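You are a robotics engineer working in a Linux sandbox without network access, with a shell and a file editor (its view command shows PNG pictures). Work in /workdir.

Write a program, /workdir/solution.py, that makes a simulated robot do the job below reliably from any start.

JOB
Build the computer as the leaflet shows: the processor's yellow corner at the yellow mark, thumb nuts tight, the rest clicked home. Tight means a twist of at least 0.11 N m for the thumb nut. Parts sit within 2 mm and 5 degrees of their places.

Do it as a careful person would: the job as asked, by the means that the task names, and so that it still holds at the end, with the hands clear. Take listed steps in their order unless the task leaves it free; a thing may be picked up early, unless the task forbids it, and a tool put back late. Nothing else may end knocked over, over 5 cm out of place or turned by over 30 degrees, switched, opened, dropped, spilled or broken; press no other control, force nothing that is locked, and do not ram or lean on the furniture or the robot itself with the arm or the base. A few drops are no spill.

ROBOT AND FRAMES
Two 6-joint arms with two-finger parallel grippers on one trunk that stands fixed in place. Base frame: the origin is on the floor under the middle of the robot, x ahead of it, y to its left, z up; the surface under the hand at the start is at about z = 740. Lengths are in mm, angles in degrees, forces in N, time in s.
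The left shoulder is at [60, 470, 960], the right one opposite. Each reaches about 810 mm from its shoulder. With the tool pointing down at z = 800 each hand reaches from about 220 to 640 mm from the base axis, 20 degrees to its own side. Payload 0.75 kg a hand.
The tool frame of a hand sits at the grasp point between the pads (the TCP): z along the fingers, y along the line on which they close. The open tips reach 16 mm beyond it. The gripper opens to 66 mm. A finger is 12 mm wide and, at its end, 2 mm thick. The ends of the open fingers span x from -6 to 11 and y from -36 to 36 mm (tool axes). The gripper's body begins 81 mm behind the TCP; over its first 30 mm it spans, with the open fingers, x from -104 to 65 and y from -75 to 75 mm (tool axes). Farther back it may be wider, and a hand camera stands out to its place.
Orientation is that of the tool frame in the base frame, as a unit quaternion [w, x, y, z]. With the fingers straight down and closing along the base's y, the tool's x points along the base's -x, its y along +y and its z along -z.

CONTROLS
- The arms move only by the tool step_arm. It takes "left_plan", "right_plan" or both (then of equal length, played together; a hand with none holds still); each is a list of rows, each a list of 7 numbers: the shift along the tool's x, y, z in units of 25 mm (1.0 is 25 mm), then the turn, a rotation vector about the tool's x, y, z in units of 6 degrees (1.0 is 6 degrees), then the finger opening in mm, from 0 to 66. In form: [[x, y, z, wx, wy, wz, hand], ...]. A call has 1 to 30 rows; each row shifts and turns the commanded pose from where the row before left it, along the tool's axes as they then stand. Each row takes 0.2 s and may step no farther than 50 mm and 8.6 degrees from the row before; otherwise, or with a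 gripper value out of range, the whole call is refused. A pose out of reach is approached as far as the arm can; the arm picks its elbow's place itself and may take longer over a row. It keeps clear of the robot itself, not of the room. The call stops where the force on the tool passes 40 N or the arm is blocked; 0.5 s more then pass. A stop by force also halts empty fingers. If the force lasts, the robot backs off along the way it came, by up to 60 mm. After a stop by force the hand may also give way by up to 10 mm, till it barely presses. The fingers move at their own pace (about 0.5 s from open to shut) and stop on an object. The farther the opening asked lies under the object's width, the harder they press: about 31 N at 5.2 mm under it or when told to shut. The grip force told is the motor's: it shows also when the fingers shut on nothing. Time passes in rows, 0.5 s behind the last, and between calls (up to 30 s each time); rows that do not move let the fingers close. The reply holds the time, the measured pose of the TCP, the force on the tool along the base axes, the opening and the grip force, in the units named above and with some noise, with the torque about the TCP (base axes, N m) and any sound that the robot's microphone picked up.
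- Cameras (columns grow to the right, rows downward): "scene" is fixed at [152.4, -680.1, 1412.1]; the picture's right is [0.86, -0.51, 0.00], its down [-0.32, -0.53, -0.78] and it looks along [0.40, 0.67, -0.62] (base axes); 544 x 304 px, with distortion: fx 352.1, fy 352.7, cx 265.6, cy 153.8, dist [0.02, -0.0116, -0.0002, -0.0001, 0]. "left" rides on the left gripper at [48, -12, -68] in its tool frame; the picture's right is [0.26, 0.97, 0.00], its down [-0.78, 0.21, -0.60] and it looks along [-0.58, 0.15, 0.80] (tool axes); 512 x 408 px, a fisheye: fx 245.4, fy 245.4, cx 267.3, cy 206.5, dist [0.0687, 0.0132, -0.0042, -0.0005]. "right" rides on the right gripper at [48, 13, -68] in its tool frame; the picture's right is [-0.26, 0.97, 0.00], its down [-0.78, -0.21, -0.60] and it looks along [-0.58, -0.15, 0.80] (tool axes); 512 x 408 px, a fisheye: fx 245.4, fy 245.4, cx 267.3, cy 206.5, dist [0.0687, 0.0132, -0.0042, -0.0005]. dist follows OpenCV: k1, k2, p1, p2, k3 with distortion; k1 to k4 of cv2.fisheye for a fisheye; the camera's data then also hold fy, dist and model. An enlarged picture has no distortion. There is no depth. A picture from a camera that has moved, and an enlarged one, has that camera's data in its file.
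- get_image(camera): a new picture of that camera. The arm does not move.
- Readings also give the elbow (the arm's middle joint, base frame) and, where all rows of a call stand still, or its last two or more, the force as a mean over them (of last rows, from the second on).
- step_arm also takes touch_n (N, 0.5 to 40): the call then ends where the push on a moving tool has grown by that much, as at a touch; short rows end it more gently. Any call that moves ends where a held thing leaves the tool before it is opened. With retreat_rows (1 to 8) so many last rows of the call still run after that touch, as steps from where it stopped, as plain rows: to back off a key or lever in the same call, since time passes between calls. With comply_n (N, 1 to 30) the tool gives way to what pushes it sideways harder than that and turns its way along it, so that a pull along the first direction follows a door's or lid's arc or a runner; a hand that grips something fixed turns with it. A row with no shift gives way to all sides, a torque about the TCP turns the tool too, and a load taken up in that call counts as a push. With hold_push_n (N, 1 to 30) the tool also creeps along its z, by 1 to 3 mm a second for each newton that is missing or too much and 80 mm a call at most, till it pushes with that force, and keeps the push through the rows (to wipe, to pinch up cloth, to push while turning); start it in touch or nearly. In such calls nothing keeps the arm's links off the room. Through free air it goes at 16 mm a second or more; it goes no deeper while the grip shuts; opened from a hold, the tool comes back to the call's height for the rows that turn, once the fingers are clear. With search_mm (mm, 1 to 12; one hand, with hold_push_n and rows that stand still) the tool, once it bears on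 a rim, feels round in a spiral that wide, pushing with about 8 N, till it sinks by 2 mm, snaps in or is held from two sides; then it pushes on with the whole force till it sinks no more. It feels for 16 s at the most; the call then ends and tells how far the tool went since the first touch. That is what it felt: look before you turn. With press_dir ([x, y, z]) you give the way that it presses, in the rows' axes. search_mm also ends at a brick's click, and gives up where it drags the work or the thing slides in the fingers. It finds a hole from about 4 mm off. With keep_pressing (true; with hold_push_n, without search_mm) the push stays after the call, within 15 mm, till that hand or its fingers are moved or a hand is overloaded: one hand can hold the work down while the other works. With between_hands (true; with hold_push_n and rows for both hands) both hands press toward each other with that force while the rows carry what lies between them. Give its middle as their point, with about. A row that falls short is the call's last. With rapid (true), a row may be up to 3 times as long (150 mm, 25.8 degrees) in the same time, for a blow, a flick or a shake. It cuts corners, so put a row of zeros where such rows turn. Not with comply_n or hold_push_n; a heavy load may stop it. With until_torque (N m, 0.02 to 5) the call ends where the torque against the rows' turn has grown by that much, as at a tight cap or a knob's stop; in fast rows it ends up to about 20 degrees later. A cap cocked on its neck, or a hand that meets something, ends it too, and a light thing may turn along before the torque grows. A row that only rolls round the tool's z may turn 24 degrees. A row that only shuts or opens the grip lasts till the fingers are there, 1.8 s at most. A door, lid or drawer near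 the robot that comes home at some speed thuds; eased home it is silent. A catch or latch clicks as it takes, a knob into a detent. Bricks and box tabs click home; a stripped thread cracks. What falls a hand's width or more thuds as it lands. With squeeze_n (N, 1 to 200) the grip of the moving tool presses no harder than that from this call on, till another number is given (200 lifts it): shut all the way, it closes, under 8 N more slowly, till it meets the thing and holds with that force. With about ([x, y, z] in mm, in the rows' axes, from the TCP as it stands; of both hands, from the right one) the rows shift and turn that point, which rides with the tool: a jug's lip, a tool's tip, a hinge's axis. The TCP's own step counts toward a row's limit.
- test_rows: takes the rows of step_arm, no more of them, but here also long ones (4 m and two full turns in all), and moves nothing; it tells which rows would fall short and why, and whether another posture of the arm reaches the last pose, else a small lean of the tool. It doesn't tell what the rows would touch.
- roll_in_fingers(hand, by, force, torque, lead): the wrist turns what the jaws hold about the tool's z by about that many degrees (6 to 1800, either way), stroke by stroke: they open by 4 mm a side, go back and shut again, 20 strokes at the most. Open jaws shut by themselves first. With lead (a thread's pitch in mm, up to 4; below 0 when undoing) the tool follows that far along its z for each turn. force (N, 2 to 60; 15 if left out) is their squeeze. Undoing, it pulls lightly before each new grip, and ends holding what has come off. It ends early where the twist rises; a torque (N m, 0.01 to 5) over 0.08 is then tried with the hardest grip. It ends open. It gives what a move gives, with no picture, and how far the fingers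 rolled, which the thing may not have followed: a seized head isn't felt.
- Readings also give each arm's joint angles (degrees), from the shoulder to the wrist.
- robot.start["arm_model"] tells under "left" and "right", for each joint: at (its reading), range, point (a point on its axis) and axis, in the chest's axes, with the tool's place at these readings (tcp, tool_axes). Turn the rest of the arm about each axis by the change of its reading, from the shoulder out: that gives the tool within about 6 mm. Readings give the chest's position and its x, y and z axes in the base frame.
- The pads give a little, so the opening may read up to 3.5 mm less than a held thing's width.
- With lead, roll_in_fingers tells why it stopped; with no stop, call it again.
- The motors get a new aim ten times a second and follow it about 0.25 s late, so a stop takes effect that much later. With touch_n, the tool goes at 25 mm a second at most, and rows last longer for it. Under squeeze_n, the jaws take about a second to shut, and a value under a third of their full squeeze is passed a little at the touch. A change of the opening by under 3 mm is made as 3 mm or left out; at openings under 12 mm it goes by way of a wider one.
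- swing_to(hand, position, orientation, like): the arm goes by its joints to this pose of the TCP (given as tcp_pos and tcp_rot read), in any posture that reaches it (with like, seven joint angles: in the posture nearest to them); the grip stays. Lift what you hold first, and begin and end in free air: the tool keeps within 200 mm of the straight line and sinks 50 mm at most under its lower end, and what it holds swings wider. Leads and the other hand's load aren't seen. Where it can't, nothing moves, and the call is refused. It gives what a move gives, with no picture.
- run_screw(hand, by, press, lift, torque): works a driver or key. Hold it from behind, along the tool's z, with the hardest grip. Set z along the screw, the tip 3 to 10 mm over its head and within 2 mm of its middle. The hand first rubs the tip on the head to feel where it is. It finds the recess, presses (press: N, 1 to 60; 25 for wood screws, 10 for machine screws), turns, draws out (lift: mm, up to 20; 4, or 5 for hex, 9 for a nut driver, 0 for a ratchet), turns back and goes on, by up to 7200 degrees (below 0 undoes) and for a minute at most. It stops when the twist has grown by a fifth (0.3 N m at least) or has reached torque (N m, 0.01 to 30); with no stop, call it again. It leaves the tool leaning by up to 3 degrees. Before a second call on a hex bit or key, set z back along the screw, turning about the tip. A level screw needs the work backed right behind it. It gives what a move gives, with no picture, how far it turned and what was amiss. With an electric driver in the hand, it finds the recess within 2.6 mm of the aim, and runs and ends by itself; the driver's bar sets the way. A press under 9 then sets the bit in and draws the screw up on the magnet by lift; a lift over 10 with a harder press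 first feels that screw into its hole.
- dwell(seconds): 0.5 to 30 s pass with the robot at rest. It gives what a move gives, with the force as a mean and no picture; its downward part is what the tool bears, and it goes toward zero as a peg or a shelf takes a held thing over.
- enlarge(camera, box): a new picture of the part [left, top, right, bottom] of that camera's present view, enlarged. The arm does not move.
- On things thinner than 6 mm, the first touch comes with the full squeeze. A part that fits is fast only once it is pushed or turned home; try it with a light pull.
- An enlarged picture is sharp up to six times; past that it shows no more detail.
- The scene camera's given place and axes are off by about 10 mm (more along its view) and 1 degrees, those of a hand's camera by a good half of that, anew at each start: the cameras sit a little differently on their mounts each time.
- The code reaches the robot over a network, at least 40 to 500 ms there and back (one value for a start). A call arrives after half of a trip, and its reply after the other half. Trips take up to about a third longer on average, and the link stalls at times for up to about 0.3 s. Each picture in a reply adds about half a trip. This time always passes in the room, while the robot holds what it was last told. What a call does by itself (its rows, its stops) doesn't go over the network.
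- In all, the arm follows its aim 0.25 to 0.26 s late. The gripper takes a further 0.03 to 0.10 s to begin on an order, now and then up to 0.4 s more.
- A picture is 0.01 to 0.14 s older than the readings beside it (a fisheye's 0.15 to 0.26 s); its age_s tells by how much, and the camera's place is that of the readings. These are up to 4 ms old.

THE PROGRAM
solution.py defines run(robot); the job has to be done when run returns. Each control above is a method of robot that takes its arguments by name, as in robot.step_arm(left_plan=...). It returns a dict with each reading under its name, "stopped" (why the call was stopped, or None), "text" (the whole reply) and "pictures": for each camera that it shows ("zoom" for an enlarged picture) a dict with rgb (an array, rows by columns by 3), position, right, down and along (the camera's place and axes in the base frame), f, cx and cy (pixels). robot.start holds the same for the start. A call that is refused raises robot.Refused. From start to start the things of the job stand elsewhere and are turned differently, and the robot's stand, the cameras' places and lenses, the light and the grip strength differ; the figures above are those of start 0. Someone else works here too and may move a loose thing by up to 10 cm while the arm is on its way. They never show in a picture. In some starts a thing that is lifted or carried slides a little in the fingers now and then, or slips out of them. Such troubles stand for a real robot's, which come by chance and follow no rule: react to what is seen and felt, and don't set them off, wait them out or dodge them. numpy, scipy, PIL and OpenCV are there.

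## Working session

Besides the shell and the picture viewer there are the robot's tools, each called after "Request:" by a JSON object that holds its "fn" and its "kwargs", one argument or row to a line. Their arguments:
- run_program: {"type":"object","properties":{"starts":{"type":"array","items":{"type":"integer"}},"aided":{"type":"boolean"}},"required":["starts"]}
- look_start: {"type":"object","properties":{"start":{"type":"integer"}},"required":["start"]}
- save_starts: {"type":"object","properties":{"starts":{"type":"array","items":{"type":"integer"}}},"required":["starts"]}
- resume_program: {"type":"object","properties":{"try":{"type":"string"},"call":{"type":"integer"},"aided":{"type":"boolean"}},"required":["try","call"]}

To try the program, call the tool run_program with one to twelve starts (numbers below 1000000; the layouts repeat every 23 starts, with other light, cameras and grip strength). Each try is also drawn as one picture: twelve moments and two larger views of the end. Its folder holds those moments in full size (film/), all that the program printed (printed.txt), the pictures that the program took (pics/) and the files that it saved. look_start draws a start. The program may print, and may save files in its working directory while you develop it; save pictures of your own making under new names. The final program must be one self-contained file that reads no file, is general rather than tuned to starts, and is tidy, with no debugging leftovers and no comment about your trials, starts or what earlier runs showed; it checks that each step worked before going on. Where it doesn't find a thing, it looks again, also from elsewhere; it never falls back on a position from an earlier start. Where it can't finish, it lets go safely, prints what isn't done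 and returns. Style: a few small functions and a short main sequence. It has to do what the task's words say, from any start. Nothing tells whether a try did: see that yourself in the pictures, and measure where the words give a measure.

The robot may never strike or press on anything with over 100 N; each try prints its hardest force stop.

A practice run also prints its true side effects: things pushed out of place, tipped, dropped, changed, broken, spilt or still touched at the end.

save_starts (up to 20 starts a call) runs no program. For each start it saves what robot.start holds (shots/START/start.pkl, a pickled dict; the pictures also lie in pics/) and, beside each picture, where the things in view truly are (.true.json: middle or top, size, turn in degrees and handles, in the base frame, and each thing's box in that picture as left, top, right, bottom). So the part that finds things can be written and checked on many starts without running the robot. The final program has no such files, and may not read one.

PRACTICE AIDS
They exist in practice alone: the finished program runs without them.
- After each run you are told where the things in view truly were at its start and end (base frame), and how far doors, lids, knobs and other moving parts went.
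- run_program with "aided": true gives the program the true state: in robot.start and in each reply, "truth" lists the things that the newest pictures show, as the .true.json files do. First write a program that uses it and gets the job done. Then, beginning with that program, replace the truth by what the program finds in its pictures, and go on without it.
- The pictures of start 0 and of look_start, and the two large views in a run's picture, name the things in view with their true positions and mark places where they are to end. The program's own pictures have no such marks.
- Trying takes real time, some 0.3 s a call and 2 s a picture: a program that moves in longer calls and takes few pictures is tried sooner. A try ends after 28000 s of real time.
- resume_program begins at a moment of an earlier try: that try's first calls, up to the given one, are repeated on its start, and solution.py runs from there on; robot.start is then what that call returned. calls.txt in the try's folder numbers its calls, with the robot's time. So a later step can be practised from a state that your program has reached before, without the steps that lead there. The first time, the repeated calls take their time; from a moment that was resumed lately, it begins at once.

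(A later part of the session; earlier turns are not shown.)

```bash
cd /workdir/runs; for d in 045_*; do grep -B14 "in the way of" $d/say.txt | grep "INSTALL\|DRAG\|RELAY\|at grasp" | sed "s/^/${d#045_start} /; s/  */ /g; s/\[ /[/g" | cut -c1-150; done; echo; grep -h -B2 "is not where it was" 045_*/say.txt | grep -v TROU | sed "s/  */ /g" | cut -c1-110; grep -h -B4 "did not close\|slid too far" 045_start226/say.txt | sed "s/  */ /g" | cut -c1-150
```

```text
211 [175 314s] at grasp False [2.01 -1.19 2.16 -0.56 -0.49 -1.2 ]
211 [193 339s] DRAG 11.0 5.66 0.84 [-12. 36. 0.] 0.0 1 [65.5 -93. 26.04]
211 [209 379s] at grasp False [1.92 0.23 3.19 -0.07 -0.8 -0.57]
211 [1516 2868s] DRAG 5.06 2.21 0.63 [-24. -24. 0.] -6.0 1 [65.5 -127. 24.79]
211 [1531 2901s] at grasp False [0.74 1.53 3.68 0.35 -0.2 0.35]
218 [815 1842s] INSTALL thumb nut left 1.47 [-8.44 0. 42.96 0. 110. 0. ] 70.0 22.758152384817024
218 [843 1893s] at grasp False [0.65 0.02 5.41 0.1 -0.27 0.01]
218 [864 1927s] INSTALL thumb nut left 1.89 [-10.35 0. 37.7 147.45 -0. 103.24] 70.0 24.375178933079354
218 [890 1976s] at grasp False [0.32 0.31 5.77 0.14 -0.02 0.07]
218 [912 2012s] INSTALL thumb nut left 2.64 [-9.36 0. 40.79 0. 100. 0. ] 80.0 16.805737005666515
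218 [941 2069s] at grasp False [0.71 -1.99 4.03 -0.84 -0.51 -0. ]
218 [963 2104s] INSTALL thumb nut left 3.1 [-10.35 0. 37.7 147.45 -0. 103.24] 70.0 24.37515349643339
218 [988 2147s] at grasp False [0.76 1.11 5.43 0.27 -0.12 0.17]
220 [579 1478s] INSTALL thumb nut left 0.7 [-9.46 0. 41.83 163.14 -0. 76.07] 50.0 17.31155528413563
220 [604 1531s] at grasp False [2.44 -3.01 7.32 -0.83 -0.63 -0.17]
226 [1732 3337s] INSTALL drive right 0.42 [-7.42 0. 92.09 173.87 -0. 46.59] 30.0 12.166676078973147
226 [1760 3379s] at grasp False [2.32 1.32 2.59 0.27 -0.66 0.42]
228 [238 419s] INSTALL thumb nut right 1.08 [-10.06 0. 39.91 155.88 -0. 90. ] 60.0 29.6691680302823
228 [264 473s] at grasp False [2.25 1.84 6.61 0.35 -0.15 -0.31]
228 [957 2283s] INSTALL thumb nut left 3.07 [-9.04 2.42 40.79 13.08 99.36 -10.98] 80.0 17.399603022814844
228 [983 2331s] at grasp False [1.55 -1.24 7.52 -0.4 -0.37 -0.05]

[494 1077s] build 0.72 [ 0.42 -0.65 -1.05 -0.02 0.02 0.14] [-13.47 38.38 0. 0. 0. -0.37]
[502 1086s] pick look 0.2 [-2.66 -0.13 0.04 1.19 -0.1 -1.98]
--
[528 1175s] build 0.75 [ 0.58 -0.13 -0.27 0.02 0.01 0.23] [-25.04 42.69 0. 0. 0. -0.23]
[536 1186s] pick look 0.06 [-0.29 0.63 0.03 0.11 0.14 2.27]
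--
[1628 3325s] build 0.73 [-0.42 0.24 -0.24 -0.06 0.03 0.05] [-24.16 25.4 0. 0. 0. 0.28]
[1637 3336s] pick look 0.28 [-3.88 0.65 0.02 -0.06 -0.24 -3.46]
--
[1366 2940s] build 0.68 [ 0.06 -0.01 0.09 0.05 -0.11 -0.01] [-33.34 -2.28 0. 0. 0. 0.49]
[1374 2953s] pick look 0.24 [-3.85 2.29 0.19 0.08 -0.19 -3.45]
--
[692 1558s] build 0.75 [ 1.37 -0.27 -0.9 0.05 0.03 0.15] [-10.69 33.77 0. 0. 0. 5.25]
[700 1569s] pick look 0.05 [-0.13 1.16 0.11 -0.6 -0.06 0.24]
[901 1948s] at grasp True [ 0.36 -0.54 0.53 -0.31 -0.49 -0.22]
[902 1949s] gripped 16.2 [ 0.5 -0.32 0.36 -0.32 -0.51 -0.16] [-0.7 0. 3.3]
[912 1960s] slide 0.34 (np.float64(0.547416049415912), array([ -0.23, 0.12, 0.35, -5.17, -10.58, -0.24]))
[912 1960s] sight True [True, True] [ 9.95 -1.44 30.61 -5.86 -11.57 -0.33] [ 0.7 -0.38 0.43 8.57 8.75 0.31]
[912 1960s] TROUBLE the thumb nut has slid too far in the fingers
--
[1093 2414s] spot heat sink 0.03
[1097 2418s] pick look 0.54 [ 0.08 0.22 -0.23 1.68 3.18 0.12]
[1099 2422s] at grasp True [-0.46 -0.62 0.54 -0.24 0.38 -0.01]
[1100 2424s] gripped 0.0 [ 2.4 0.96 4.18 -0.01 0.07 0.03] [-1.1 0. 0.6]
[1100 2424s] TROUBLE the fingers did not close as they should
```

```bash
cd /workdir/dev; wc -l src/*; cat src/f_scene.py
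```

```text
   216 src/a_geom.py
   208 src/b_vision.py
   248 src/c_kit.py
    70 src/d_kin.py
   305 src/e_arm.py
   172 src/f_scene.py
   163 src/f_search.py
   295 src/g_plan.py
   342 src/h_skills.py
    61 src/i_screw.py
   114 src/j_drag.py
   141 src/k_main.py
  2335 total


# ---------------------------------------------------------------- the scene as the robot knows it

FLOOR = np.diag([0.02, 0.02, 0.02, 0.004, 0.004, 0.004])
ADRIFT = np.diag([2, 2, 1, 0.3, 0.3, 0.6]) ** 2


class Scene:
    """The bench, the parts and both arms, kept in line with the hand cameras' pictures."""

    def __init__(self, robot):
        self.robot = robot
        self.bench, self.leaflet = Body(BENCH, frame()), Body(LEAFLET, frame())
        self.parts = [Part(kind, home) for kind in KINDS.values() for home in kind.homes]
        self.arms = [Arm(robot, side) for side in SHOULDER]

    def other(self, arm):
        return self.arms[arm is self.arms[0]]

    def holder(self, part):
        return next((arm for arm in self.arms if arm.held is part), None)

    def named(self, name):
        return [part for part in self.parts if part.kind.name == name]

    def hands(self):
        return [body for arm in self.arms for body in arm.bodies()]

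    def things(self):
        return [self.bench, self.leaflet] + [part for part in self.parts if part.seen]

    def marks(self, without=()):
        return [self.bench] + [part for part in self.parts if part.sure and part not in without]

    def pictures(self, arm, point=None, radius=None):
        """The whole view of a hand's camera at rest, and an enlarged one of a ball round a point."""
        arm.call('dwell', seconds=0.5)
        wide, found = Shot(arm.sample, arm.tool @ arm.eye), []
        if point is not None and wide.inside(wide.project(point), 20):
            half = np.clip(wide.f[0] * max(radius, 45) / np.linalg.norm(point - wide.pose[:3, 3]), 40, 130)
            middle = np.clip(wide.project(point), half, wide.size - half)
            reply = self.robot.enlarge(camera=arm.side, box=[int(v) for v in (*(middle - half), *(middle + half))])
            found = [reply['pictures']['zoom']]
        found.insert(0, self.robot.get_image(camera=arm.side)['pictures'][arm.side])
        return [Shot(picture, wide.pose) for picture in found]

    def locate(self, arm, shots, marks=None, search=True):
        """Find the camera among the things whose places are sure, and learn the arm's errors from that."""
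        marks = marks or self.marks()
        others = self.hands() + [body for body in self.things() if body not in marks]
        for widen in (1.3, 3) if search else (1.3,):
            H, tool = arm.sensitivity(), arm.tool
            spread = widen * np.linalg.cholesky(H @ arm.doubt @ H.T + np.diag([1, 1, 1, 0.1, 0.1, 0.1]))
            fit = Fit(shots, marks, others, frame(tool[:3, 3]), spread, search)
            found = fit.score > 0.45 and fit.count > 60
            if found:
                arm.learn(inv(fit.move) @ tool, 4 * fit.doubt + FLOOR)
                break
        for shot in shots:
            shot.pose, shot.hands = arm.tool @ arm.eye, self.hands()
        if arm.held:
            arm.held.pose = arm.tool @ inv(arm.grasp.pose)
        return found

    def look(self, arm, point=None, radius=45, without=(), host=None):
        """Take a whole picture and an enlarged one; with a `host`, the camera's place is found by the build alone."""
        shots, marks = self.pictures(arm, point, radius), self.marks(without)
        arm.located = bool(host) and self.locate(arm, shots[:1], self.build())
        if not arm.located:
            self.locate(arm, shots[:1], marks)
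        if len(shots) > 1:
            shots[1].pose = shots[0].pose
            arm.located |= self.locate(arm, shots, [host] if host else marks, search=False) and bool(host)
        return shots

    def build(self):
        return [part for part in self.parts if part.fitted]

    def goal(self, seat):
        return self.named(seat.host)[0].pose @ seat.at

    def track_build(self, arm, spread):
        """The plate slides on the mat when it is pushed: follow it with all that is on it."""
        build, shots = self.build(), self.pictures(arm)
        self.locate(arm, shots, self.marks(build))
        others = self.hands() + [body for body in self.things() if body not in build]
        base, H = frame(build[0].middle), arm.sensitivity(build[0].middle - arm.tool[:3, 3])
        slide = np.diag(spread * np.array([1, 1, 0, 0, 0, 0.4])) ** 2
        doubt = slide + 2 * H @ arm.doubt @ H.T + 3 * FLOOR
        fit = Fit(shots, build, others, base, np.linalg.cholesky(doubt))
        move = base @ twist(slide @ np.linalg.solve(doubt + 4 * fit.doubt, fit.change)) @ inv(base)
        for part in build if fit.score > 0.5 and fit.good else ():
            part.pose = move @ part.pose
        say('build', fit.score, fit.change, untwist(build[0].pose)); snap('build', shots)
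        return fit.score > 0.5 and fit.good

    def calibrate_eye(self, arm, shots):
        """Find where the camera sits on its hand from the outline of the open fingers."""
        for spread in ([5, 5, 6, 0.4, 0.4, 0.4], [3, 3, 4, 0.3, 0.3, 0.3]):
            for shot in shots:
                shot.pose = arm.tool @ arm.eye
            fit = Fit(shots, arm.bodies()[:2], [], shots[0].pose, spread)
            arm.eye = inv(arm.tool) @ inv(fit.move) @ shots[0].pose

    def find_kit(self, shots):
        """Shift the kit under the first pictures until its colours match them."""
        xs, ys = np.meshgrid(np.arange(-200, 200, 14.0), np.arange(-440, 440, 14.0))
        eye = np.array([0, 0, 5000.0])
        rays = unit(np.c_[xs.ravel(), ys.ravel(), np.zeros(xs.size)] - eye)
        depth, _, _, colour = cast([self.bench] + self.parts, eye, rays)
        points, model = eye + rays * depth[:, None], hue(colour)
        shifts = np.array([(x, y, 0) for x in range(-120, 121, 10) for y in range(-180, 181, 10)], float)
        total = np.zeros(len(shifts))
        for shot in shots:
            pixels = shot.project(points + shifts[:, None])
            seen = lookup(cv2.GaussianBlur(shot.rgb, (0, 0), 4), pixels)
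            w = (shot.inside(pixels) & (seen.max(-1) > 55))[..., None]
            a, b = (w * (v - (w * v).sum(1, keepdims=True) / (1 + w.sum(1, keepdims=True))) for v in (hue(seen), model))
            total += (a * b).sum((1, 2)) / np.sqrt(((a * a).sum((1, 2)) + 3) * ((b * b).sum((1, 2)) + 3))
        for arm in self.arms:
            arm.errors[BASE] -= shifts[total.argmax()]

    def fit(self, part, shots, spread, at=None, price=0.02):
        others = self.hands() + [body for body in self.things() if body is not part]
        return Fit(shots, [part], others, frame(part.middle if at is None else at), spread, price=price)

    def measure(self, part, shots, prior, at=None, loose=0):
        """Correct a part's pose from one camera's shots, which tell its distance poorly.

        `prior` is the covariance of its error about a point, `loose` the camera's; returns the fit and what is left of the first.
        """
        base = frame(part.middle if at is None else at)
        fit = self.fit(part, shots, 1.5 * np.linalg.cholesky(prior + loose), base[:3, 3])
        if not fit.good:
            return fit, prior
        sight = np.r_[unit(part.middle - shots[0].pose[:3, 3]), 0, 0, 0]
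        gain = prior @ np.linalg.inv(prior + loose + 4 * fit.doubt + 3 * FLOOR + 6 * np.outer(sight, sight))
        part.pose = base @ twist(gain @ fit.change) @ inv(base) @ part.pose
        return fit, prior - gain @ prior

    def catch_slide(self, arm, shots, usual):
        """Follow a held part that has sunk or swung in the fingers, if that explains the shots clearly better."""
        part, tool = arm.held, arm.tool
        pinch, closing = apply(tool, PINCH), tool[:3, 1]
        sink, swing = np.r_[Z - closing * closing[2], 0, 0, 0], np.r_[0, 0, 0, closing]
        best, least = None, self.fit(part, shots, 1.5 * np.linalg.cholesky(usual), pinch).score
        for mm, degrees in ((9, 4), (3, 14)):
            spread = np.linalg.cholesky(2 * usual + mm ** 2 * np.outer(sink, sink) + degrees ** 2 * np.outer(swing, swing))
            fit = self.fit(part, shots, spread, pinch, price=0.008)
            if fit.good and fit.score > (best.score if best else least + 0.08):
                best = fit
        if best:
            part.pose = best.move @ part.pose
        say('slide', least, best and (best.score, best.change))

    def measure_held(self, arm, own, watched=()):
        """Measure how a part sits in the fingers, from the hand's own shots and maybe those of the other hand."""
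        part, tool = arm.held, arm.tool
        pinch, axes = apply(tool, PINCH), np.kron(np.eye(2), tool[:3, :3]) * [1.5, 0.6, 1.5, 0.8, 2, 0.8]
        arm.grasp.square()
        part.pose, doubt, good = tool @ inv(arm.grasp.pose), axes @ axes.T, False
        self.catch_slide(arm, [*own, *watched], doubt)
        loose = ADRIFT * (bool(watched) and not arm.located)
        if watched:
            fit, doubt = self.measure(part, watched, doubt + loose, pinch)
            good = fit.good
            snap('held %.2f' % fit.score, watched)
        fit, _ = self.measure(part, own, doubt, pinch, loose)
        snap('held %.2f' % fit.score, own)
        arm.grasp.pose = inv(part.pose) @ tool
        return good or fit.good
```

```bash
cd /workdir/dev; cat src/h_skills.py
```

```text
# ---------------------------------------------------------------- picking and placing

def begin(scene):
    """Find the kit and each camera's place in the first pictures."""
    shots = [Shot(arm.sample, arm.tool @ arm.eye) for arm in scene.arms]
    for arm, shot in zip(scene.arms, shots):
        scene.calibrate_eye(arm, [shot])
        shot.pose = arm.tool @ arm.eye
    scene.find_kit(shots)
    for arm, shot in zip(scene.arms, shots):
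        for _ in range(2):
            shot.pose = arm.tool @ arm.eye
            scene.locate(arm, [shot])
        snap('begin', [shot])


SURVEY = ((-100, 300, -10, 0, 0), (60, 270, -10, 30, 70), (-110, 90, -45, 10, -80), (60, 60, -45, 35, 0))


def survey(scene):
    """Look over the whole bench with both hands."""
    shots = []
    for arm in scene.arms:
        side = np.sign(SHOULDER[arm.side][1])
        for x, y, azimuth, tilt, roll in SURVEY:
            travel(scene, arm, viewpoint(arm, np.array([x, y * side, 0]), azimuth * side, tilt, roll * side, 300))
            shots += scene.look(arm)
            snap('survey', shots[-1:]); say(arm.errors[:11], arm.margin(arm.tool))
    return shots


def take_stock(scene, shots):
    """Check which parts are where the kit keeps them, and search the shots for the others."""
    for part in scene.parts[1:]:
        part.seen = spot(scene, part, shots, anywhere=False)
    for part in scene.parts[1:]:
        if not part.seen:
            spot(scene, part, shots)


def study(scene, part):
    """Measure a part from two sides, starting from a rough idea of its place; tells whether it is there."""
    shots, rays = [], []
    for _ in range(4):
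        arm = approach(scene, part, lambda azimuth, tilt: abs(tilt - 30) / 60
                       + sum(max(0, 2 - angle(ray, aimed(azimuth, tilt)[:, 2]) / 25) for ray in rays))
        before = part.middle
        shots += scene.look(arm, part.middle, part.shape.radius + 15)
        snap('study', shots[-2:])
        if not spot(scene, part, shots):
            return False
        rays = rays * bool(np.linalg.norm(part.middle - before) < 15) + [unit(part.middle - shots[-1].pose[:3, 3])]
        if len(rays) > 1 and (part.kind.rest is not None or np.abs(gap(part.pose, part.rested)).max() > 5):
            reconsider(scene, part, shots[-4:])
        fit = trace(scene, part, shots[-4:])
        say('study', fit.score, part.middle, part.pose[:3, 2], heading(part.pose[:3, 0]))
        if len(rays) > 1 and fit.score > 0.55:
            return True
    return fit.good


def find(scene, part):
    """Find a loose part where it was last seen, or else anywhere on the bench."""
    if part.seen and study(scene, part):
        return
    part.seen = False
    if not (spot(scene, part, survey(scene)) and study(scene, part)):
        part.seen = False
        raise Trouble('the %s is not to be seen' % part.kind.name)


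def find_build(scene):
    """See where the plate has got to after it may have been pushed far."""
    arm = approach(scene, scene.parts[0], lambda azimuth, tilt: tilt / 60)
    if not any(scene.track_build(arm, spread) for spread in (6, 15, 35)):
        raise Trouble('the plate is not to be seen')
    scene.track_build(arm, 2)


def close_in(scene, arm, part, grasp, way, spread):
    """Bring the open fingers round a part from 45 mm off along a way, with a look at each stage."""
    for distance, doubt in ((20, np.diag(spread) ** 2), (0, np.diag(np.add(spread, 0.3) / 3) ** 2)):
        shots = scene.look(arm, part.middle, part.shape.radius, without=[part])
        fit, _ = scene.measure(part, shots, doubt)
        say('pick look', fit.score, fit.change); snap('pick', shots)
        if fit.score < 0.3 or (distance and not spot(scene, part, shots[:1], anywhere=False)):
            part.sure = False
            raise Trouble('the %s is not where it was' % part.kind.name)
        arm.move(shifted(part.pose @ grasp.pose, distance * way), 6)


def grab(arm, tool, width):
    arm.settle(shifted(tool, 0.4 * Z), within=(1.0, 0.9, 1.0), tries=8)
    say('at grasp', gap(arm.tool, tool))
    if np.linalg.norm(arm.miss(tool, PINCH)) > 3.5:
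        raise Trouble('something is in the way of the fingers')
    arm.grip(0)
    say('gripped', arm.width, gap(arm.tool, tool), arm.force)
    if not width - 4.5 < arm.width < width + 4:
        raise Trouble('the fingers did not close as they should')


def pick(scene, arm, part, grasp):
    """Grip a part and lift it, unless it is held already."""
    if not arm.held:
        arm.opening = gape(grasp)
        travel(scene, arm, shifted(part.pose @ grasp.pose, 45 * Z))
        close_in(scene, arm, part, grasp, Z, [3, 3, 0.5, 0.7, 0.7, 3])
        part.rested, part.sure = part.pose, False
        grab(arm, part.pose @ grasp.pose, grasp.width)
        arm.hold(part, grasp)
        arm.move(shifted(arm.tool, 25 * Z), 5)


def check_hold(scene, arm):
    scene.measure_held(arm, scene.look(arm, arm.held.middle, arm.held.shape.radius + 12))


def withdraw(scene, arm):
    """Draw an open hand back from its meeting with the other one."""
    arm.move(backed(arm.tool, STAND_OFF), 8)
    arm.meeting = False
    park(scene, arm)


def hand_over(scene, part, giver, held, grasp, meeting):
    """Take a part up with one hand and pass it to the other one in the air."""
    taker = scene.other(giver)
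    say('HAND OVER', giver.side, untwist(held.pose), untwist(grasp.pose), untwist(meeting))
    pick(scene, giver, part, held)
    park(scene, taker)
    travel(scene, giver, meeting)
    check_hold(scene, giver)
    tool = part.pose @ grasp.pose
    if hands_room((giver, giver.grasp), (taker, grasp)) < -2 or taker.margin(tool) < 0:
        raise Trouble('the %s has slid in the fingers' % part.kind.name)
    taker.opening = gape(grasp)
    travel(scene, taker, backed(tool, STAND_OFF), shoo=False)
    taker.meeting = True
    scene.measure(part, scene.look(taker, part.middle, part.shape.radius + 12), np.diag([4, 4, 4, 2, 2, 2]) ** 2)
    taker.move(backed(part.pose @ grasp.pose, 45), 8)
    close_in(scene, taker, part, grasp, -tool[:3, 2], [2.5, 2.5, 2.5, 1.5, 1.5, 1.5])
    grab(taker, part.pose @ grasp.pose, grasp.width)
    taker.hold(part, grasp)
    giver.held, giver.meeting, taker.meeting = None, True, False
    giver.grip(gape(held))
    withdraw(scene, giver)
    check_hold(scene, taker)


def foot(arm):
    """Where the held part's foot is in the tool frame."""
    return inv(arm.grasp.pose)[:3, 3]


def sight(scene, arm, goal, host):
    """Measure the held part against what it goes into, with both cameras."""
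    part = arm.held
    point, radius = (part.middle + goal[:3, 3]) / 2, part.shape.radius + 12
    own = scene.look(arm, point, radius, host=host if len(scene.build()) > 1 else None)
    good = scene.measure_held(arm, own, scene.look(scene.other(arm), point, radius, host=host))
    if not any(eye.located for eye in scene.arms):
        raise Trouble('the %s is not where it was' % host.kind.name)
    say('sight', good, [eye.located for eye in scene.arms], gap(part.pose, goal), gap(arm.grasp.pose @ frame(PINCH), arm.grasp.meant @ frame(PINCH)))
    return good


def align(scene, arm, goal, host, height):
    """Bring the held part to some height over its goal, by sight."""
    askew = np.clip(40 / arm.held.shape.radius, 0.4, 1.2)
    for _ in range(4):
        sight(scene, arm, goal, host)
        hover, end = shifted(arm.held.like(goal), height * Z), arm.held.like(goal) @ arm.grasp.pose
        if arm.margin(end) < -1 or room(scene, arm, end, arm.width, {arm.held: frame(-999 * Z)}) < -2.5:
            raise Trouble('the %s has slid too far in the fingers' % arm.held.kind.name)
        miss = gap(arm.held.pose, hover)
        if np.hypot(*miss[:2]) < 1.5 and -2 < miss[2] < 3 and np.abs(miss[3:]).max() < askew:
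            return
        if np.linalg.norm(miss[:3]) > 5:
            arm.move(shifted(hover, 1.5 * Z) @ arm.grasp.pose, 4)
        arm.settle(hover @ arm.grasp.pose, foot(arm), (1, 1.5, 0.8 * askew), 4)
        say(' settled', gap(arm.held.pose, hover))


def lodged(part, goal, seat):
    """Whether a part is so far into its seat that it can stand there alone."""
    *aside, height = gap(part.pose, goal)[:3]
    return -2.5 < height < seat.inside and np.hypot(*aside) < (2 if height < 1.5 else 1)


def click_home(arm, point, most):
    for push in range(8, most + 1, 6):
        if not arm.clicked:
            arm.press(point, -push * Z)
            say('press', push, apply(arm.tool, point), arm.force, arm.width, arm.q[1])
    return arm.clicked


def insert(scene, arm, seat, goal, host):
    """Peck the held part into its seat, with a fresh look now and then."""
    part, rng = arm.held, np.random.default_rng()
    arm.clicked, rim = False, seat.entry
    for peck in range(16):
        if peck % 4 == 0:
            align(scene, arm, goal, host, rim + 5)
            goal = part.like(goal)
        aim = shifted(goal, np.r_[rng.normal(size=2) * min(0.07 * peck, 0.9), 0])
        left = arm.lower(aim @ arm.grasp.pose, foot(arm), rim)
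        say('peck', peck, gap(part.pose, goal), arm.force)
        if left < seat.inside + 1 or arm.clicked:
            if click_home(arm, foot(arm), seat.force):
                return
            arm.press(foot(arm), -4 * Z)
            if sight(scene, arm, goal, host) and lodged(part, goal, seat):
                return
        arm.relax(foot(arm))
        rim = seat.entry if peck % 4 == 3 or left > seat.entry - 3 else max(left, min(seat.entry, 5))
        arm.move(shifted(goal, (rim + (5 if rim == seat.entry else 3)) * Z) @ arm.grasp.pose, 4, free=rim == seat.entry)
    raise Trouble('the %s does not go into its place' % part.kind.name)


def push_home(scene, part, seat, host):
    """Click a part home with shut fingertips on its top."""
    top = apply(part.pose, [0, 0, part.kind.top])
    options = []
    for arm, azimuth, tilt, roll in product(scene.arms, range(-180, 180, 15), range(0, 46, 15), (0, 180)):
        R = aimed(azimuth, tilt, roll)
        tip = np.array([2.8 - 4.5 * np.sign(R[2, 0]) * (tilt > 0), 0, 15.5])
        tool = frame(top - R @ tip, R)
        options.append((reach_cost(arm, tool, 4) + tilt / 120, arm, tool, tip))
    for cost, arm, tool, tip in sorted(options, key=lambda option: option[0]):
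        if cost < np.inf and room(scene, arm, shifted(tool, -4 * Z), 0, {part: shifted(part.pose, -8 * Z)}) > 1:
            break
    else:
        raise Trouble('no finger reaches the %s' % part.kind.name)
    say('push', arm.side, cost, angle(tool[:3, 2], -Z))
    arm.opening, arm.clicked = 0, False
    travel(scene, arm, shifted(tool, 15 * Z))
    scene.look(arm, top, 40, host=host)
    arm.settle(shifted(tool, 6 * Z), tip, (1, 2, 2))
    arm.lower(shifted(tool, -2 * Z), tip, 2)
    clicked = click_home(arm, tip, seat.force + 6)
    arm.relax(tip)
    arm.move(shifted(arm.tool, 30 * Z), 5)
    return clicked


def release(arm):
    arm.relax(foot(arm))
    arm.held = None
    arm.grip(gape(arm.grasp))
    arm.move(shifted(arm.tool, 30 * Z), 5)


def inspect(scene, arm, part, host):
    """Measure a part that has been let go, with both cameras."""
    prior, good = np.diag([1.5, 1.5, 2, 2, 2, 2]) ** 2, False
    for eye in (scene.other(arm), arm):
        shots = scene.look(eye, part.middle, part.shape.radius + 10, host=host)
        fit, prior = scene.measure(part, shots, prior)
        good |= fit.good
        snap('inspect %.2f' % fit.score, shots)
    return good


def set_down(scene, arm, pose):
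    """Put the held part down on the mat, or back into its holder."""
    part, rng = arm.held, np.random.default_rng()
    rim = 0 if part.kind.rest is not None and part.kind.name != 'thumb nut' else 8
    travel(scene, arm, shifted(pose, (rim + 28) * Z) @ arm.grasp.pose)
    for peck in range(10):
        check_hold(scene, arm)
        aim = shifted(pose, np.r_[rng.normal(size=2) * 0.15 * peck, -3])
        arm.move(shifted(aim, (rim + 14) * Z) @ arm.grasp.pose, 4)
        arm.settle(shifted(aim, (rim + 12) * Z) @ arm.grasp.pose, foot(arm), (1.5, 1.5, 1.2), 4)
        left = arm.lower(aim @ arm.grasp.pose, foot(arm), rim + 3)
        say('set down', peck, left, gap(part.pose, pose))
        if left < 6:
            break
        arm.relax(foot(arm))
        arm.move(shifted(arm.tool, 6 * Z), 4)
    release(arm)
    part.pose = pose
    part.level()


def put_away(scene, arm):
    """Put the held part down at the best place that its grasp allows."""
    part, start = arm.held, Stop(scene, arm.held, None)
    places = [part.rested] + ([part.home] if part.kind.rest is None else free_spots(scene, part)[:40])
    carry = min((Carry(scene, start, place) for place in places), key=lambda option: option.cost)
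    if carry.cost == np.inf:
        raise Trouble('there is no place for the %s' % part.kind.name)
    set_down(scene, arm, carry.end)


def prepare(scene, seat, part):
    """The carry that takes a part to its seat, after any changes of hand or grasp that are needed."""
    for _ in range(4):
        goal = scene.goal(seat)
        carry = Carry(scene, Stop(scene, part, part.kind.usual), goal, seat.force)
        relay = carry.cost > 4 and part.kind.rest is not None and plan_relay(scene, part, goal, seat.force, min(carry.cost - 1.5, 15))
        if relay:
            say('RELAY', carry.cost, relay.cost, relay.arm.side, untwist(relay.end))
            pick(scene, relay.arm, part, relay.grasp)
            set_down(scene, relay.arm, relay.end)
        elif carry.cost < np.inf:
            return carry
        elif change := plan_hand_over(scene, part, goal, seat.force):
            hand_over(scene, part, *change)
        elif scene.holder(part):
            put_away(scene, scene.holder(part))
        else:
            break
        if not scene.holder(part):
            find(scene, part)
    part.sure = False
    raise Trouble('no hand can take the %s to its place' % part.kind.name)


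def install(scene, seat, part):
    """Fetch a part and put it into its seat, while the other hand's camera watches."""
    host, carry = scene.named(seat.host)[0], prepare(scene, seat, part)
    arm, watcher, grasp, place = carry.arm, scene.other(carry.arm), carry.grasp, inv(host.pose) @ carry.end
    say('INSTALL', part.kind.name, arm.side, carry.cost, untwist(grasp.pose), angle(grasp.pose[:3, 2], -Z), arm.margin(carry.end @ grasp.pose))
    for _ in range(2):
        watch(scene, watcher, part, shifted(host.pose @ place, (seat.entry + 5) * Z), grasp)
        post = watcher.q
        pick(scene, arm, part, grasp)
        travel(scene, arm, shifted(host.pose @ place, (seat.entry + 24) * Z) @ arm.grasp.pose)
        if np.abs(watcher.q - post).max() < 5:
            break
    insert(scene, arm, seat, host.pose @ place, host)
    part.clicked = arm.clicked
    release(arm)
    part.pose = part.like(scene.goal(seat))
    good = inspect(scene, arm, part, host)
    say('DONE', part.kind.name, good, arm.clicked, gap(part.pose, part.like(scene.goal(seat))))
    if not good and not part.clicked:
        raise Trouble('the %s is not to be seen in its place' % part.kind.name)
```

```bash
cd /workdir/dev; cat src/i_screw.py src/j_drag.py src/k_main.py src/d_kin.py
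```

```text
# ---------------------------------------------------------------- thumb nuts

PITCH, RUN, STRIDE = 0.8, 4.7, 7


def plan_strokes(scene, nut, seat):
    """The hand, and the longest sweep of grasps round a nut's head that it can make clockwise."""
    best = (0,)
    for arm, tilt, roll in product(scene.arms, (0, 15, 25, 35, 45, 55, 65), (0, 180)):
        R = [aimed(azimuth, tilt, roll) for azimuth in range(180, -360, -STRIDE)]
        tools = [frame(seat[:3, 3] + 37 * Z - turn @ PINCH, turn) for turn in R]
        sweep = []
        for tool, margin in zip(tools, [min(arm.margin(tool), arm.margin(shifted(tool, 20 * Z))) for tool in tools]):
            fits = margin > 2 and room(scene, arm, tool, 32, {nut: seat}) > 1
            sweep = sweep + [tool] if fits else []
            worth = min(len(sweep), 26) - tilt / 30
            if worth > best[0]:
                best = worth, arm, sweep[-26:]
    return best[1:]


def stroke(arm, sweep, careful):
    """Go back round a nut with open fingers, and turn it through a sweep; tells whether they slipped on it."""
    now = np.argmin([np.linalg.norm(gap(tool, arm.tool)[3:]) for tool in sweep])
    back = [arm.solve(tool) for tool in sweep[now::-1]]
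    arm.follow(back + back[-1:], opening=32)
    if careful:
        arm.settle(sweep[0], within=(1, 1.5, 2))
    try:
        arm.follow([arm.solve(shifted(tool, -Z)) for tool in sweep + sweep[-1:]], False, opening=0)
    except Slip:
        say('slip', arm.moment, arm.width)
        arm.grip(32)
        arm.regain()
        return True
    say(arm.miss(sweep[-1], PINCH), arm.moment, arm.force, arm.width)
    if arm.width < 10:
        raise Trouble('the thumb nut is not on its stud')
    return False


def screw(scene, nut, seat, height, host):
    """Turn a nut down its stud, stroke by stroke, until the fingers slip on it."""
    arm, sweep = plan_strokes(scene, nut, seat)
    say('strokes', arm.side, len(sweep) * STRIDE, angle(sweep[0][:3, 2], -Z), height)
    arm.opening = 32
    travel(scene, arm, shifted(sweep[len(sweep) // 2], 30 * Z))
    scene.look(arm, nut.middle, 35, host=host)
    arm.move(shifted(sweep[len(sweep) // 2], height * Z), 5)
    twists, slips, tight = [], 0, False
    while height > -2.4 and not tight:
        slips = slips + 1 if stroke(arm, [shifted(tool, max(0, height) * Z) for tool in sweep], len(twists) < 2) else 0
        height -= PITCH * STRIDE * (len(sweep) - 1) / 360 * (slips == 0)
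        twists.append(arm.moment[2])
        stiff = height < -0.6 and len(twists) > 3 and min(twists[-3:]) > np.median(twists[:len(twists) // 2]) + 0.07
        tight = stiff or slips > (height > -0.3)
    arm.grip(32)
    arm.move(shifted(arm.tool, 30 * Z), 6)
    return arm, tight, height


# ---------------------------------------------------------------- drawing the plate within reach

RUB_RADIUS, LEEWAY = 130, 38
# By the first step of each stage of the build: its steps, and how far the plate may be from its first place meanwhile.
STAGES = {1: (STEPS[1:9], 100), 9: (STEPS[9:], LEEWAY)}


def strayed(pose):
    return np.linalg.norm(apply(pose, PLATE.middle) - PLATE.middle)


def plate_poses(scene, limit):
    """The poses within a distance from its first place to which the plate can slide without meeting anything."""
    plate = scene.parts[0]
    points = np.vstack([FIXTURES] + [apply(part.pose, part.kind.skin) for part in scene.parts if part.seen and not part.fitted])
    points = points[(points[:, 2] < 30) & (np.abs(points[:, 1] - 25) < 250)]
    poses = [turned(frame((x, y, 0)), Z * turn, PLATE.middle + [x, y, 0])
             for turn, x, y in product(range(-6, 19, 6), range(-44, 1, 4), range(-34, 77, 10))]
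    return [pose for pose in poses if strayed(pose) <= limit
            and all(PLATE.distance(apply(inv(between(plate.pose, pose, share)), points), 4).min() > 3 for share in (1, 0.6))]


def handle_costs(scene, pose):
    """What it costs to draw the plate to a pose with each hand and grasp: the pull has to turn it as wanted."""
    plate, grips = scene.parts[0], scene.parts[0].kind.usual
    shift, turn = apply(pose, PLATE.middle) - plate.middle, np.radians(gap(pose, plate.pose)[5])
    levers = (plate.pose @ grips.tools @ [*PINCH, 1])[:, :3] - plate.middle
    way = np.hypot(np.linalg.norm(shift), RUB_RADIUS * turn) + 1e-6
    awry = (RUB_RADIUS ** 2 * turn - np.cross(levers, shift)[:, 2]) / way
    knob = np.array([grasp.width > 20 for grasp in grips.grasps])
    rolls = knob * (0.3 + 3 * (1 - ((plate.pose @ grips.tools)[:, :3, 1] @ unit(shift)) ** 2))
    return np.array([(reach_cost(arm, plate.pose @ grips.tools) + reach_cost(arm, pose @ grips.tools)) / 2
                     + (awry / 40) ** 2 + rolls + np.linalg.norm(shift) / 150 + abs(turn) * 2 for arm in scene.arms])


def prospects(scene, steps, poses):
    """What some steps will cost with the plate at each of some poses."""
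    plate, before, total = scene.parts[0], {}, 0
    for seat in steps:
        part = next(part for part in scene.named(seat.name) if not part.fitted and part not in before)
        kind, grips, rooms, ends = part.kind, part.kind.usual, Rooms(scene, part), part.kind.alike(scene.goal(seat))
        fetch = np.array([[reach_cost(arm, part.pose @ grips.tools)] for arm in scene.arms])
        fetch = np.minimum(fetch, 5 if kind.rest is None else 1.5) + grips.costs
        if kind.turns is ANY_TURN:
            ends, fetch = ends[:1], 0
        tools = ends[:, None] @ grips.tools
        tables = [fetch + np.array([reach_cost(arm, pose @ inv(plate.pose) @ tools.reshape(-1, 4, 4), seat.force / 10)
                                    .reshape(len(ends), -1) for arm in scene.arms]) for pose in poses]
        costs = np.minimum(cheapest(tables, lambda a, e, g: rooms(a, ends[e], grips.grasps[g]), 9)[0], 9)
        total = total + costs + np.maximum(costs - 3, 0)
        before[part], part.pose = part.pose, ends[0]
    for part, pose in before.items():
        part.pose = pose
    return total


def plan_drag(scene, steps, limit):
    """The hand, grasp and new pose of the plate that make some steps easiest, if the gain is worth a drag."""
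    plate, poses = scene.parts[0], plate_poses(scene, limit)
    start = Stop(scene, plate, plate.kind.usual)
    costs, how = cheapest([handle_costs(scene, pose) for pose in poses], start.room, 4)
    poses, how, costs = np.array(poses)[costs < 4], how[costs < 4], costs[costs < 4]
    now, *then = prospects(scene, steps, [plate.pose, *poses]) + [1.5 * (strayed(pose) > LEEWAY) for pose in (plate.pose, *poses)]
    if len(poses) and (strayed(plate.pose) > limit + 6 or min(then + costs) < now - 2):
        best = np.argmin(then + costs)
        say('DRAG', now, then[best], costs[best], apply(poses[best], PLATE.middle) - PLATE.middle, rotvec(poses[best])[2], how[best][0], apply(start.grips.tools[how[best][1]], PINCH))
        return scene.arms[how[best][0]], start.grips.grasps[how[best][1]], poses[best]


def haul(arm, build, goal):
    """Drag the build by what the fingers hold, with a pull that grows while it stays behind."""
    start, poses = arm.tool, [part.pose for part in build]
    way = arm.miss(goal, PINCH) * [1, 1, 0]
    pull = 5 * unit(way)
    for _ in range(50):
        left = arm.miss(goal, PINCH) @ unit(way)
        if left < 3 or np.linalg.norm(pull) > 25:
            break
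        ahead = between(start, goal, np.clip(1 - (left - 9) / np.linalg.norm(way), 0.1, 1))
        q = arm.solve(ahead, arm.q)
        arm.send([q + arm.slack(q).mean(0) + arm.bear(PINCH, pull, q)] * 2)
        pull += 0.13 * arm.miss(ahead, PINCH) * [1, 1, 0]
        shift = (apply(arm.tool, PINCH) - apply(start, PINCH)) * [1, 1, 0]
        for part, pose in zip(build, poses):
            part.pose = shifted(turned(pose, gap(arm.tool, start)[5] * Z, apply(start, PINCH)), shift)
        say('haul', gap(goal, arm.tool), pull, arm.force, arm.width)
    arm.press(PINCH, np.zeros(3))


def drag(scene, arm, grasp, pose):
    """Draw the plate over the mat, and see where it has got to."""
    plate = scene.parts[0]
    arm.opening = gape(grasp)
    travel(scene, arm, shifted(plate.pose @ grasp.pose, 35 * Z))
    scene.look(arm, apply(plate.pose @ grasp.pose, PINCH), 50, host=plate)
    arm.move(plate.pose @ grasp.pose, 6)
    grab(arm, plate.pose @ grasp.pose, grasp.width)
    haul(arm, scene.build(), pose @ inv(plate.pose) @ arm.tool)
    arm.grip(gape(grasp))
    arm.move(shifted(arm.tool, 35 * Z), 6)
    find_build(scene)


def bring_within_reach(scene, steps, limit):
    for _ in range(4):
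        plan = plan_drag(scene, steps, limit)
        if not plan:
            return
        try:
            drag(scene, *plan)
        except Trouble as trouble:
            recover(scene, trouble)


# ---------------------------------------------------------------- the job

def free_hand(scene, arm):
    """Draw a hand clear; it keeps a part that it holds, unless that has clicked home."""
    if arm.held and arm.clicked:
        arm.held.clicked, arm.held = True, None
    if not arm.held and arm.opening == 0 and arm.width > 2:
        arm.grip(arm.width + 11)
    arm.regain()
    if arm.meeting:
        withdraw(scene, arm)
    elif arm.tool[2, 3] < 120:
        arm.move(shifted(arm.tool, 35 * Z), 5)


def recover(scene, trouble):
    """Free both hands, note where they met with trouble, and look where the plate is."""
    print('Trouble:', trouble)
    say('TROUBLE', trouble); snap('trouble')
    for arm in scene.arms:
        arm.mishaps.append(arm.tool)
    for _ in range(4):
        try:
            for arm in scene.arms:
                free_hand(scene, arm)
            for arm in scene.arms:
                if arm.held:
                    check_hold(scene, arm)
            return find_build(scene)
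        except Trouble as more:
            print('Trouble:', more)
            say('TROUBLE2', more)


def let_go(scene):
    """Put down what is still held, and take both hands out of the way."""
    for arm, _ in product(scene.arms, range(3)):
        try:
            if arm.held:
                put_away(scene, arm)
        except Trouble as trouble:
            recover(scene, trouble)
    for arm in scene.arms:
        with suppress(Trouble):
            if arm.held:
                arm.lower(shifted(arm.tool, (16 - arm.tool[2, 3]) * Z), PINCH, 0)
                release(arm)
        with suppress(Trouble):
            park(scene, arm)


def choose(scene, steps):
    """Of the parts that fit the first of these steps, the one that leaves the easiest ones for the later steps."""
    seats = [seat for seat in steps if seat.name == steps[0].name]
    parts = [part for part in scene.named(steps[0].name) if not part.fitted]
    starts = [Stop(scene, part, part.kind.usual) for part in parts if len(parts) > 1]
    costs = {(seat, start.part): min(Carry(scene, start, scene.goal(seat), seat.force, 6).cost, 6) if start.part.seen else 9
             for seat in seats for start in starts}
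    return min(permutations(parts), key=lambda order: sum(
        costs.get(pair, 0) * (1.1 if pair[0] is steps[0] else 1) for pair in zip(seats, order)))[0]


def misfit(part, goal):
    """How far a part's foot is beside and above a goal, and how far the corners are off for its lean."""
    goal = part.like(goal)
    *aside, height = gap(part.pose, goal)[:3]
    return np.hypot(*aside), height, np.linalg.norm(gap(part.pose, goal)[3:])


def in_seat(scene, seat, part):
    """Whether a part is in its seat, but for a last push or turn."""
    aside, height, lean = misfit(part, scene.goal(seat))
    if part.kind.name == 'thumb nut':
        return aside < 4.5 and -RUN - 3 < height < seat.inside + 1.5 and lean < 10
    if seat.force:
        return part.clicked or (aside < 2.5 and -2.5 < height < seat.inside + 1 and lean < 8)
    return aside < 2 and -2.5 < height < 1.6 and lean < 3.5


def secure(scene, seat, part):
    """Tighten a part or click it home, and check that it is."""
    host, goal = scene.named(seat.host)[0], part.like(scene.goal(seat))
    if part.kind.name == 'thumb nut':
        goal = shifted(goal, -RUN * Z)
        arm, slipped, left = screw(scene, part, goal, np.clip(misfit(part, goal)[1] + 1.5, 0, RUN), host)
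        scene.track_build(scene.other(arm), 3)
        part.pose = goal = shifted(part.like(scene.goal(seat)), -RUN * Z)
        seen = inspect(scene, arm, part, host)
        say('screwed', slipped, left, seen, misfit(part, goal))
        if not (slipped and left < 0.8 or seen and misfit(part, goal)[1] < (2.5 if slipped else 1.5)):
            raise Trouble('the thumb nut is not down')
    elif seat.force and not part.clicked and not push_home(scene, part, seat, host):
        raise Trouble('the %s does not click' % part.kind.name)
    part.pose, part.sure, part.fitted = goal, True, True


def fit_part(scene, seat, part):
    """Go on with a step from whatever is there, till its part is fast in its seat."""
    if not part.sure and not scene.holder(part):
        find(scene, part)
    if scene.holder(part) or not in_seat(scene, seat, part):
        install(scene, seat, part)
    if not in_seat(scene, seat, part):
        raise Trouble('the %s does not sit right' % seat.name)
    secure(scene, seat, part)


def attempt(scene, action, *arguments):
    """Try something several times, with a recovery after each trouble; tells whether it worked."""
    for arm in scene.arms:
        arm.mishaps = []
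    for _ in range(8):
        try:
            action(scene, *arguments)
            return True
        except Trouble as trouble:
            recover(scene, trouble)
    return False


def look_round(scene):
    take_stock(scene, survey(scene))


def do_step(scene, index):
    """Do one of the leaflet's steps; the plate is drawn within reach before each stage of the build."""
    if index in STAGES:
        bring_within_reach(scene, *STAGES[index])
    return attempt(scene, fit_part, STEPS[index], choose(scene, STEPS[index:]))


def run(robot):
    scene, done = Scene(robot), 0
    begin(scene)
    if attempt(scene, look_round):
        while done < len(STEPS) and do_step(scene, done):
            done += 1
    let_go(scene)
    print('Not fitted: ' + ', '.join(seat.name for seat in STEPS[done:]) if STEPS[done:] else 'The computer is built.')


# ---------------------------------------------------------------- arm kinematics

SHOULDER = {'left': np.array([60.0, 470, 960]), 'right': np.array([60.0, -470, 960])}
SIGNS = {'left': np.array([-1, 1, 1, -1, 1, -1]), 'right': np.ones(6)}
AXES = (Z, Y, Y, Z, Y, Z)
LINKS = np.array([(0, 0, 0), (60, 0, 300), (0, 0, 300), (0, 0, 0), (0, 0, 0), (0, 0, 199.7)])
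LOWEST, HIGHEST = np.array([-170, -100, 22, -165, -100, -170]), np.array([170, 69, 153, 165, 120, 170])


def chain(side, q):
    """The frame of each joint, and last that of the tool."""
    frames = [frame(SHOULDER[side])]
    for turn, axis, link in zip(q, AXES, LINKS):
        R = rot(axis * turn)
        frames.append(frames[-1] @ frame(R @ link, R))
    return frames


def forward(side, q):
    return chain(side, q)[-1]


def jacobian(side, q):
    """Shift (mm) and turn (degrees) of the tool per degree of each joint."""
    *joints, tool = chain(side, q)
    axes = np.array([T[:3, :3] @ axis for T, axis in zip(joints, AXES)])
    arms = tool[:3, 3] - np.array([T[:3, 3] for T in joints])
    return np.hstack([np.radians(np.cross(axes, arms)), axes]).T


def bent_down(side, T):
    """Joint angles with the wrist bent down for one or many tool poses; beyond reach, the elbow is under its range."""
    x, y, z = (T[..., :3, 3] - LINKS[5, 2] * T[..., :3, 2] - SHOULDER[side]).T
    upper, fore, crank = np.hypot(60, 300), 300, heading((300, 60))
    bend = np.arccos(np.clip((x * x + y * y + z * z - upper ** 2 - fore ** 2) / (2 * upper * fore), -1, 0.99))
    lift = heading((z, np.hypot(x, y))) - heading((upper + fore * np.cos(bend), fore * np.sin(bend)))
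    q = [heading((x, y)), lift - crank, np.degrees(bend) + crank]
    M = T[..., :3, :3].swapaxes(-1, -2) @ rot(np.multiply.outer(q[0], Z)) @ rot(np.multiply.outer(q[1] + q[2], Y))
    x, y, z = M[..., 2, :].T
    return np.stack([*q, heading((x, y)), heading((z, np.hypot(x, y))), heading((-M[..., 0, 2], M[..., 1, 2]))], -1)


def inverse(side, T, near=None):
    """Joint angles for a tool pose: with the wrist bent down, or else closest to `near`."""
    q = bent_down(side, T)
    if near is None:
        return q
    options = q, q * [1, 1, 1, 1, -1, 1] + [0, 0, 0, 180, 0, 180]
    return min((near + wrap(option - near) for option in options), key=lambda option: np.abs(option - near).sum())


def gap(A, B):
    """Shift and turn, along the base axes, that lead from pose B to pose A."""
    return np.r_[A[:3, 3] - B[:3, 3], rotvec(A[:3, :3] @ B[:3, :3].T)]


def between(A, B, share):
    d = gap(B, A) * share
    return frame(A[:3, 3] + d[:3], rot(d[3:]) @ A[:3, :3])


def backed(tool, distance):
    return tool @ frame(-distance * Z)


def aimed(azimuth, tilt, roll=0):
    """Tool orientation whose fingers lean by `tilt` from straight down toward `azimuth`."""
    return rot(Z * azimuth) @ rot(Y * (180 - tilt)) @ rot(Z * roll)
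```

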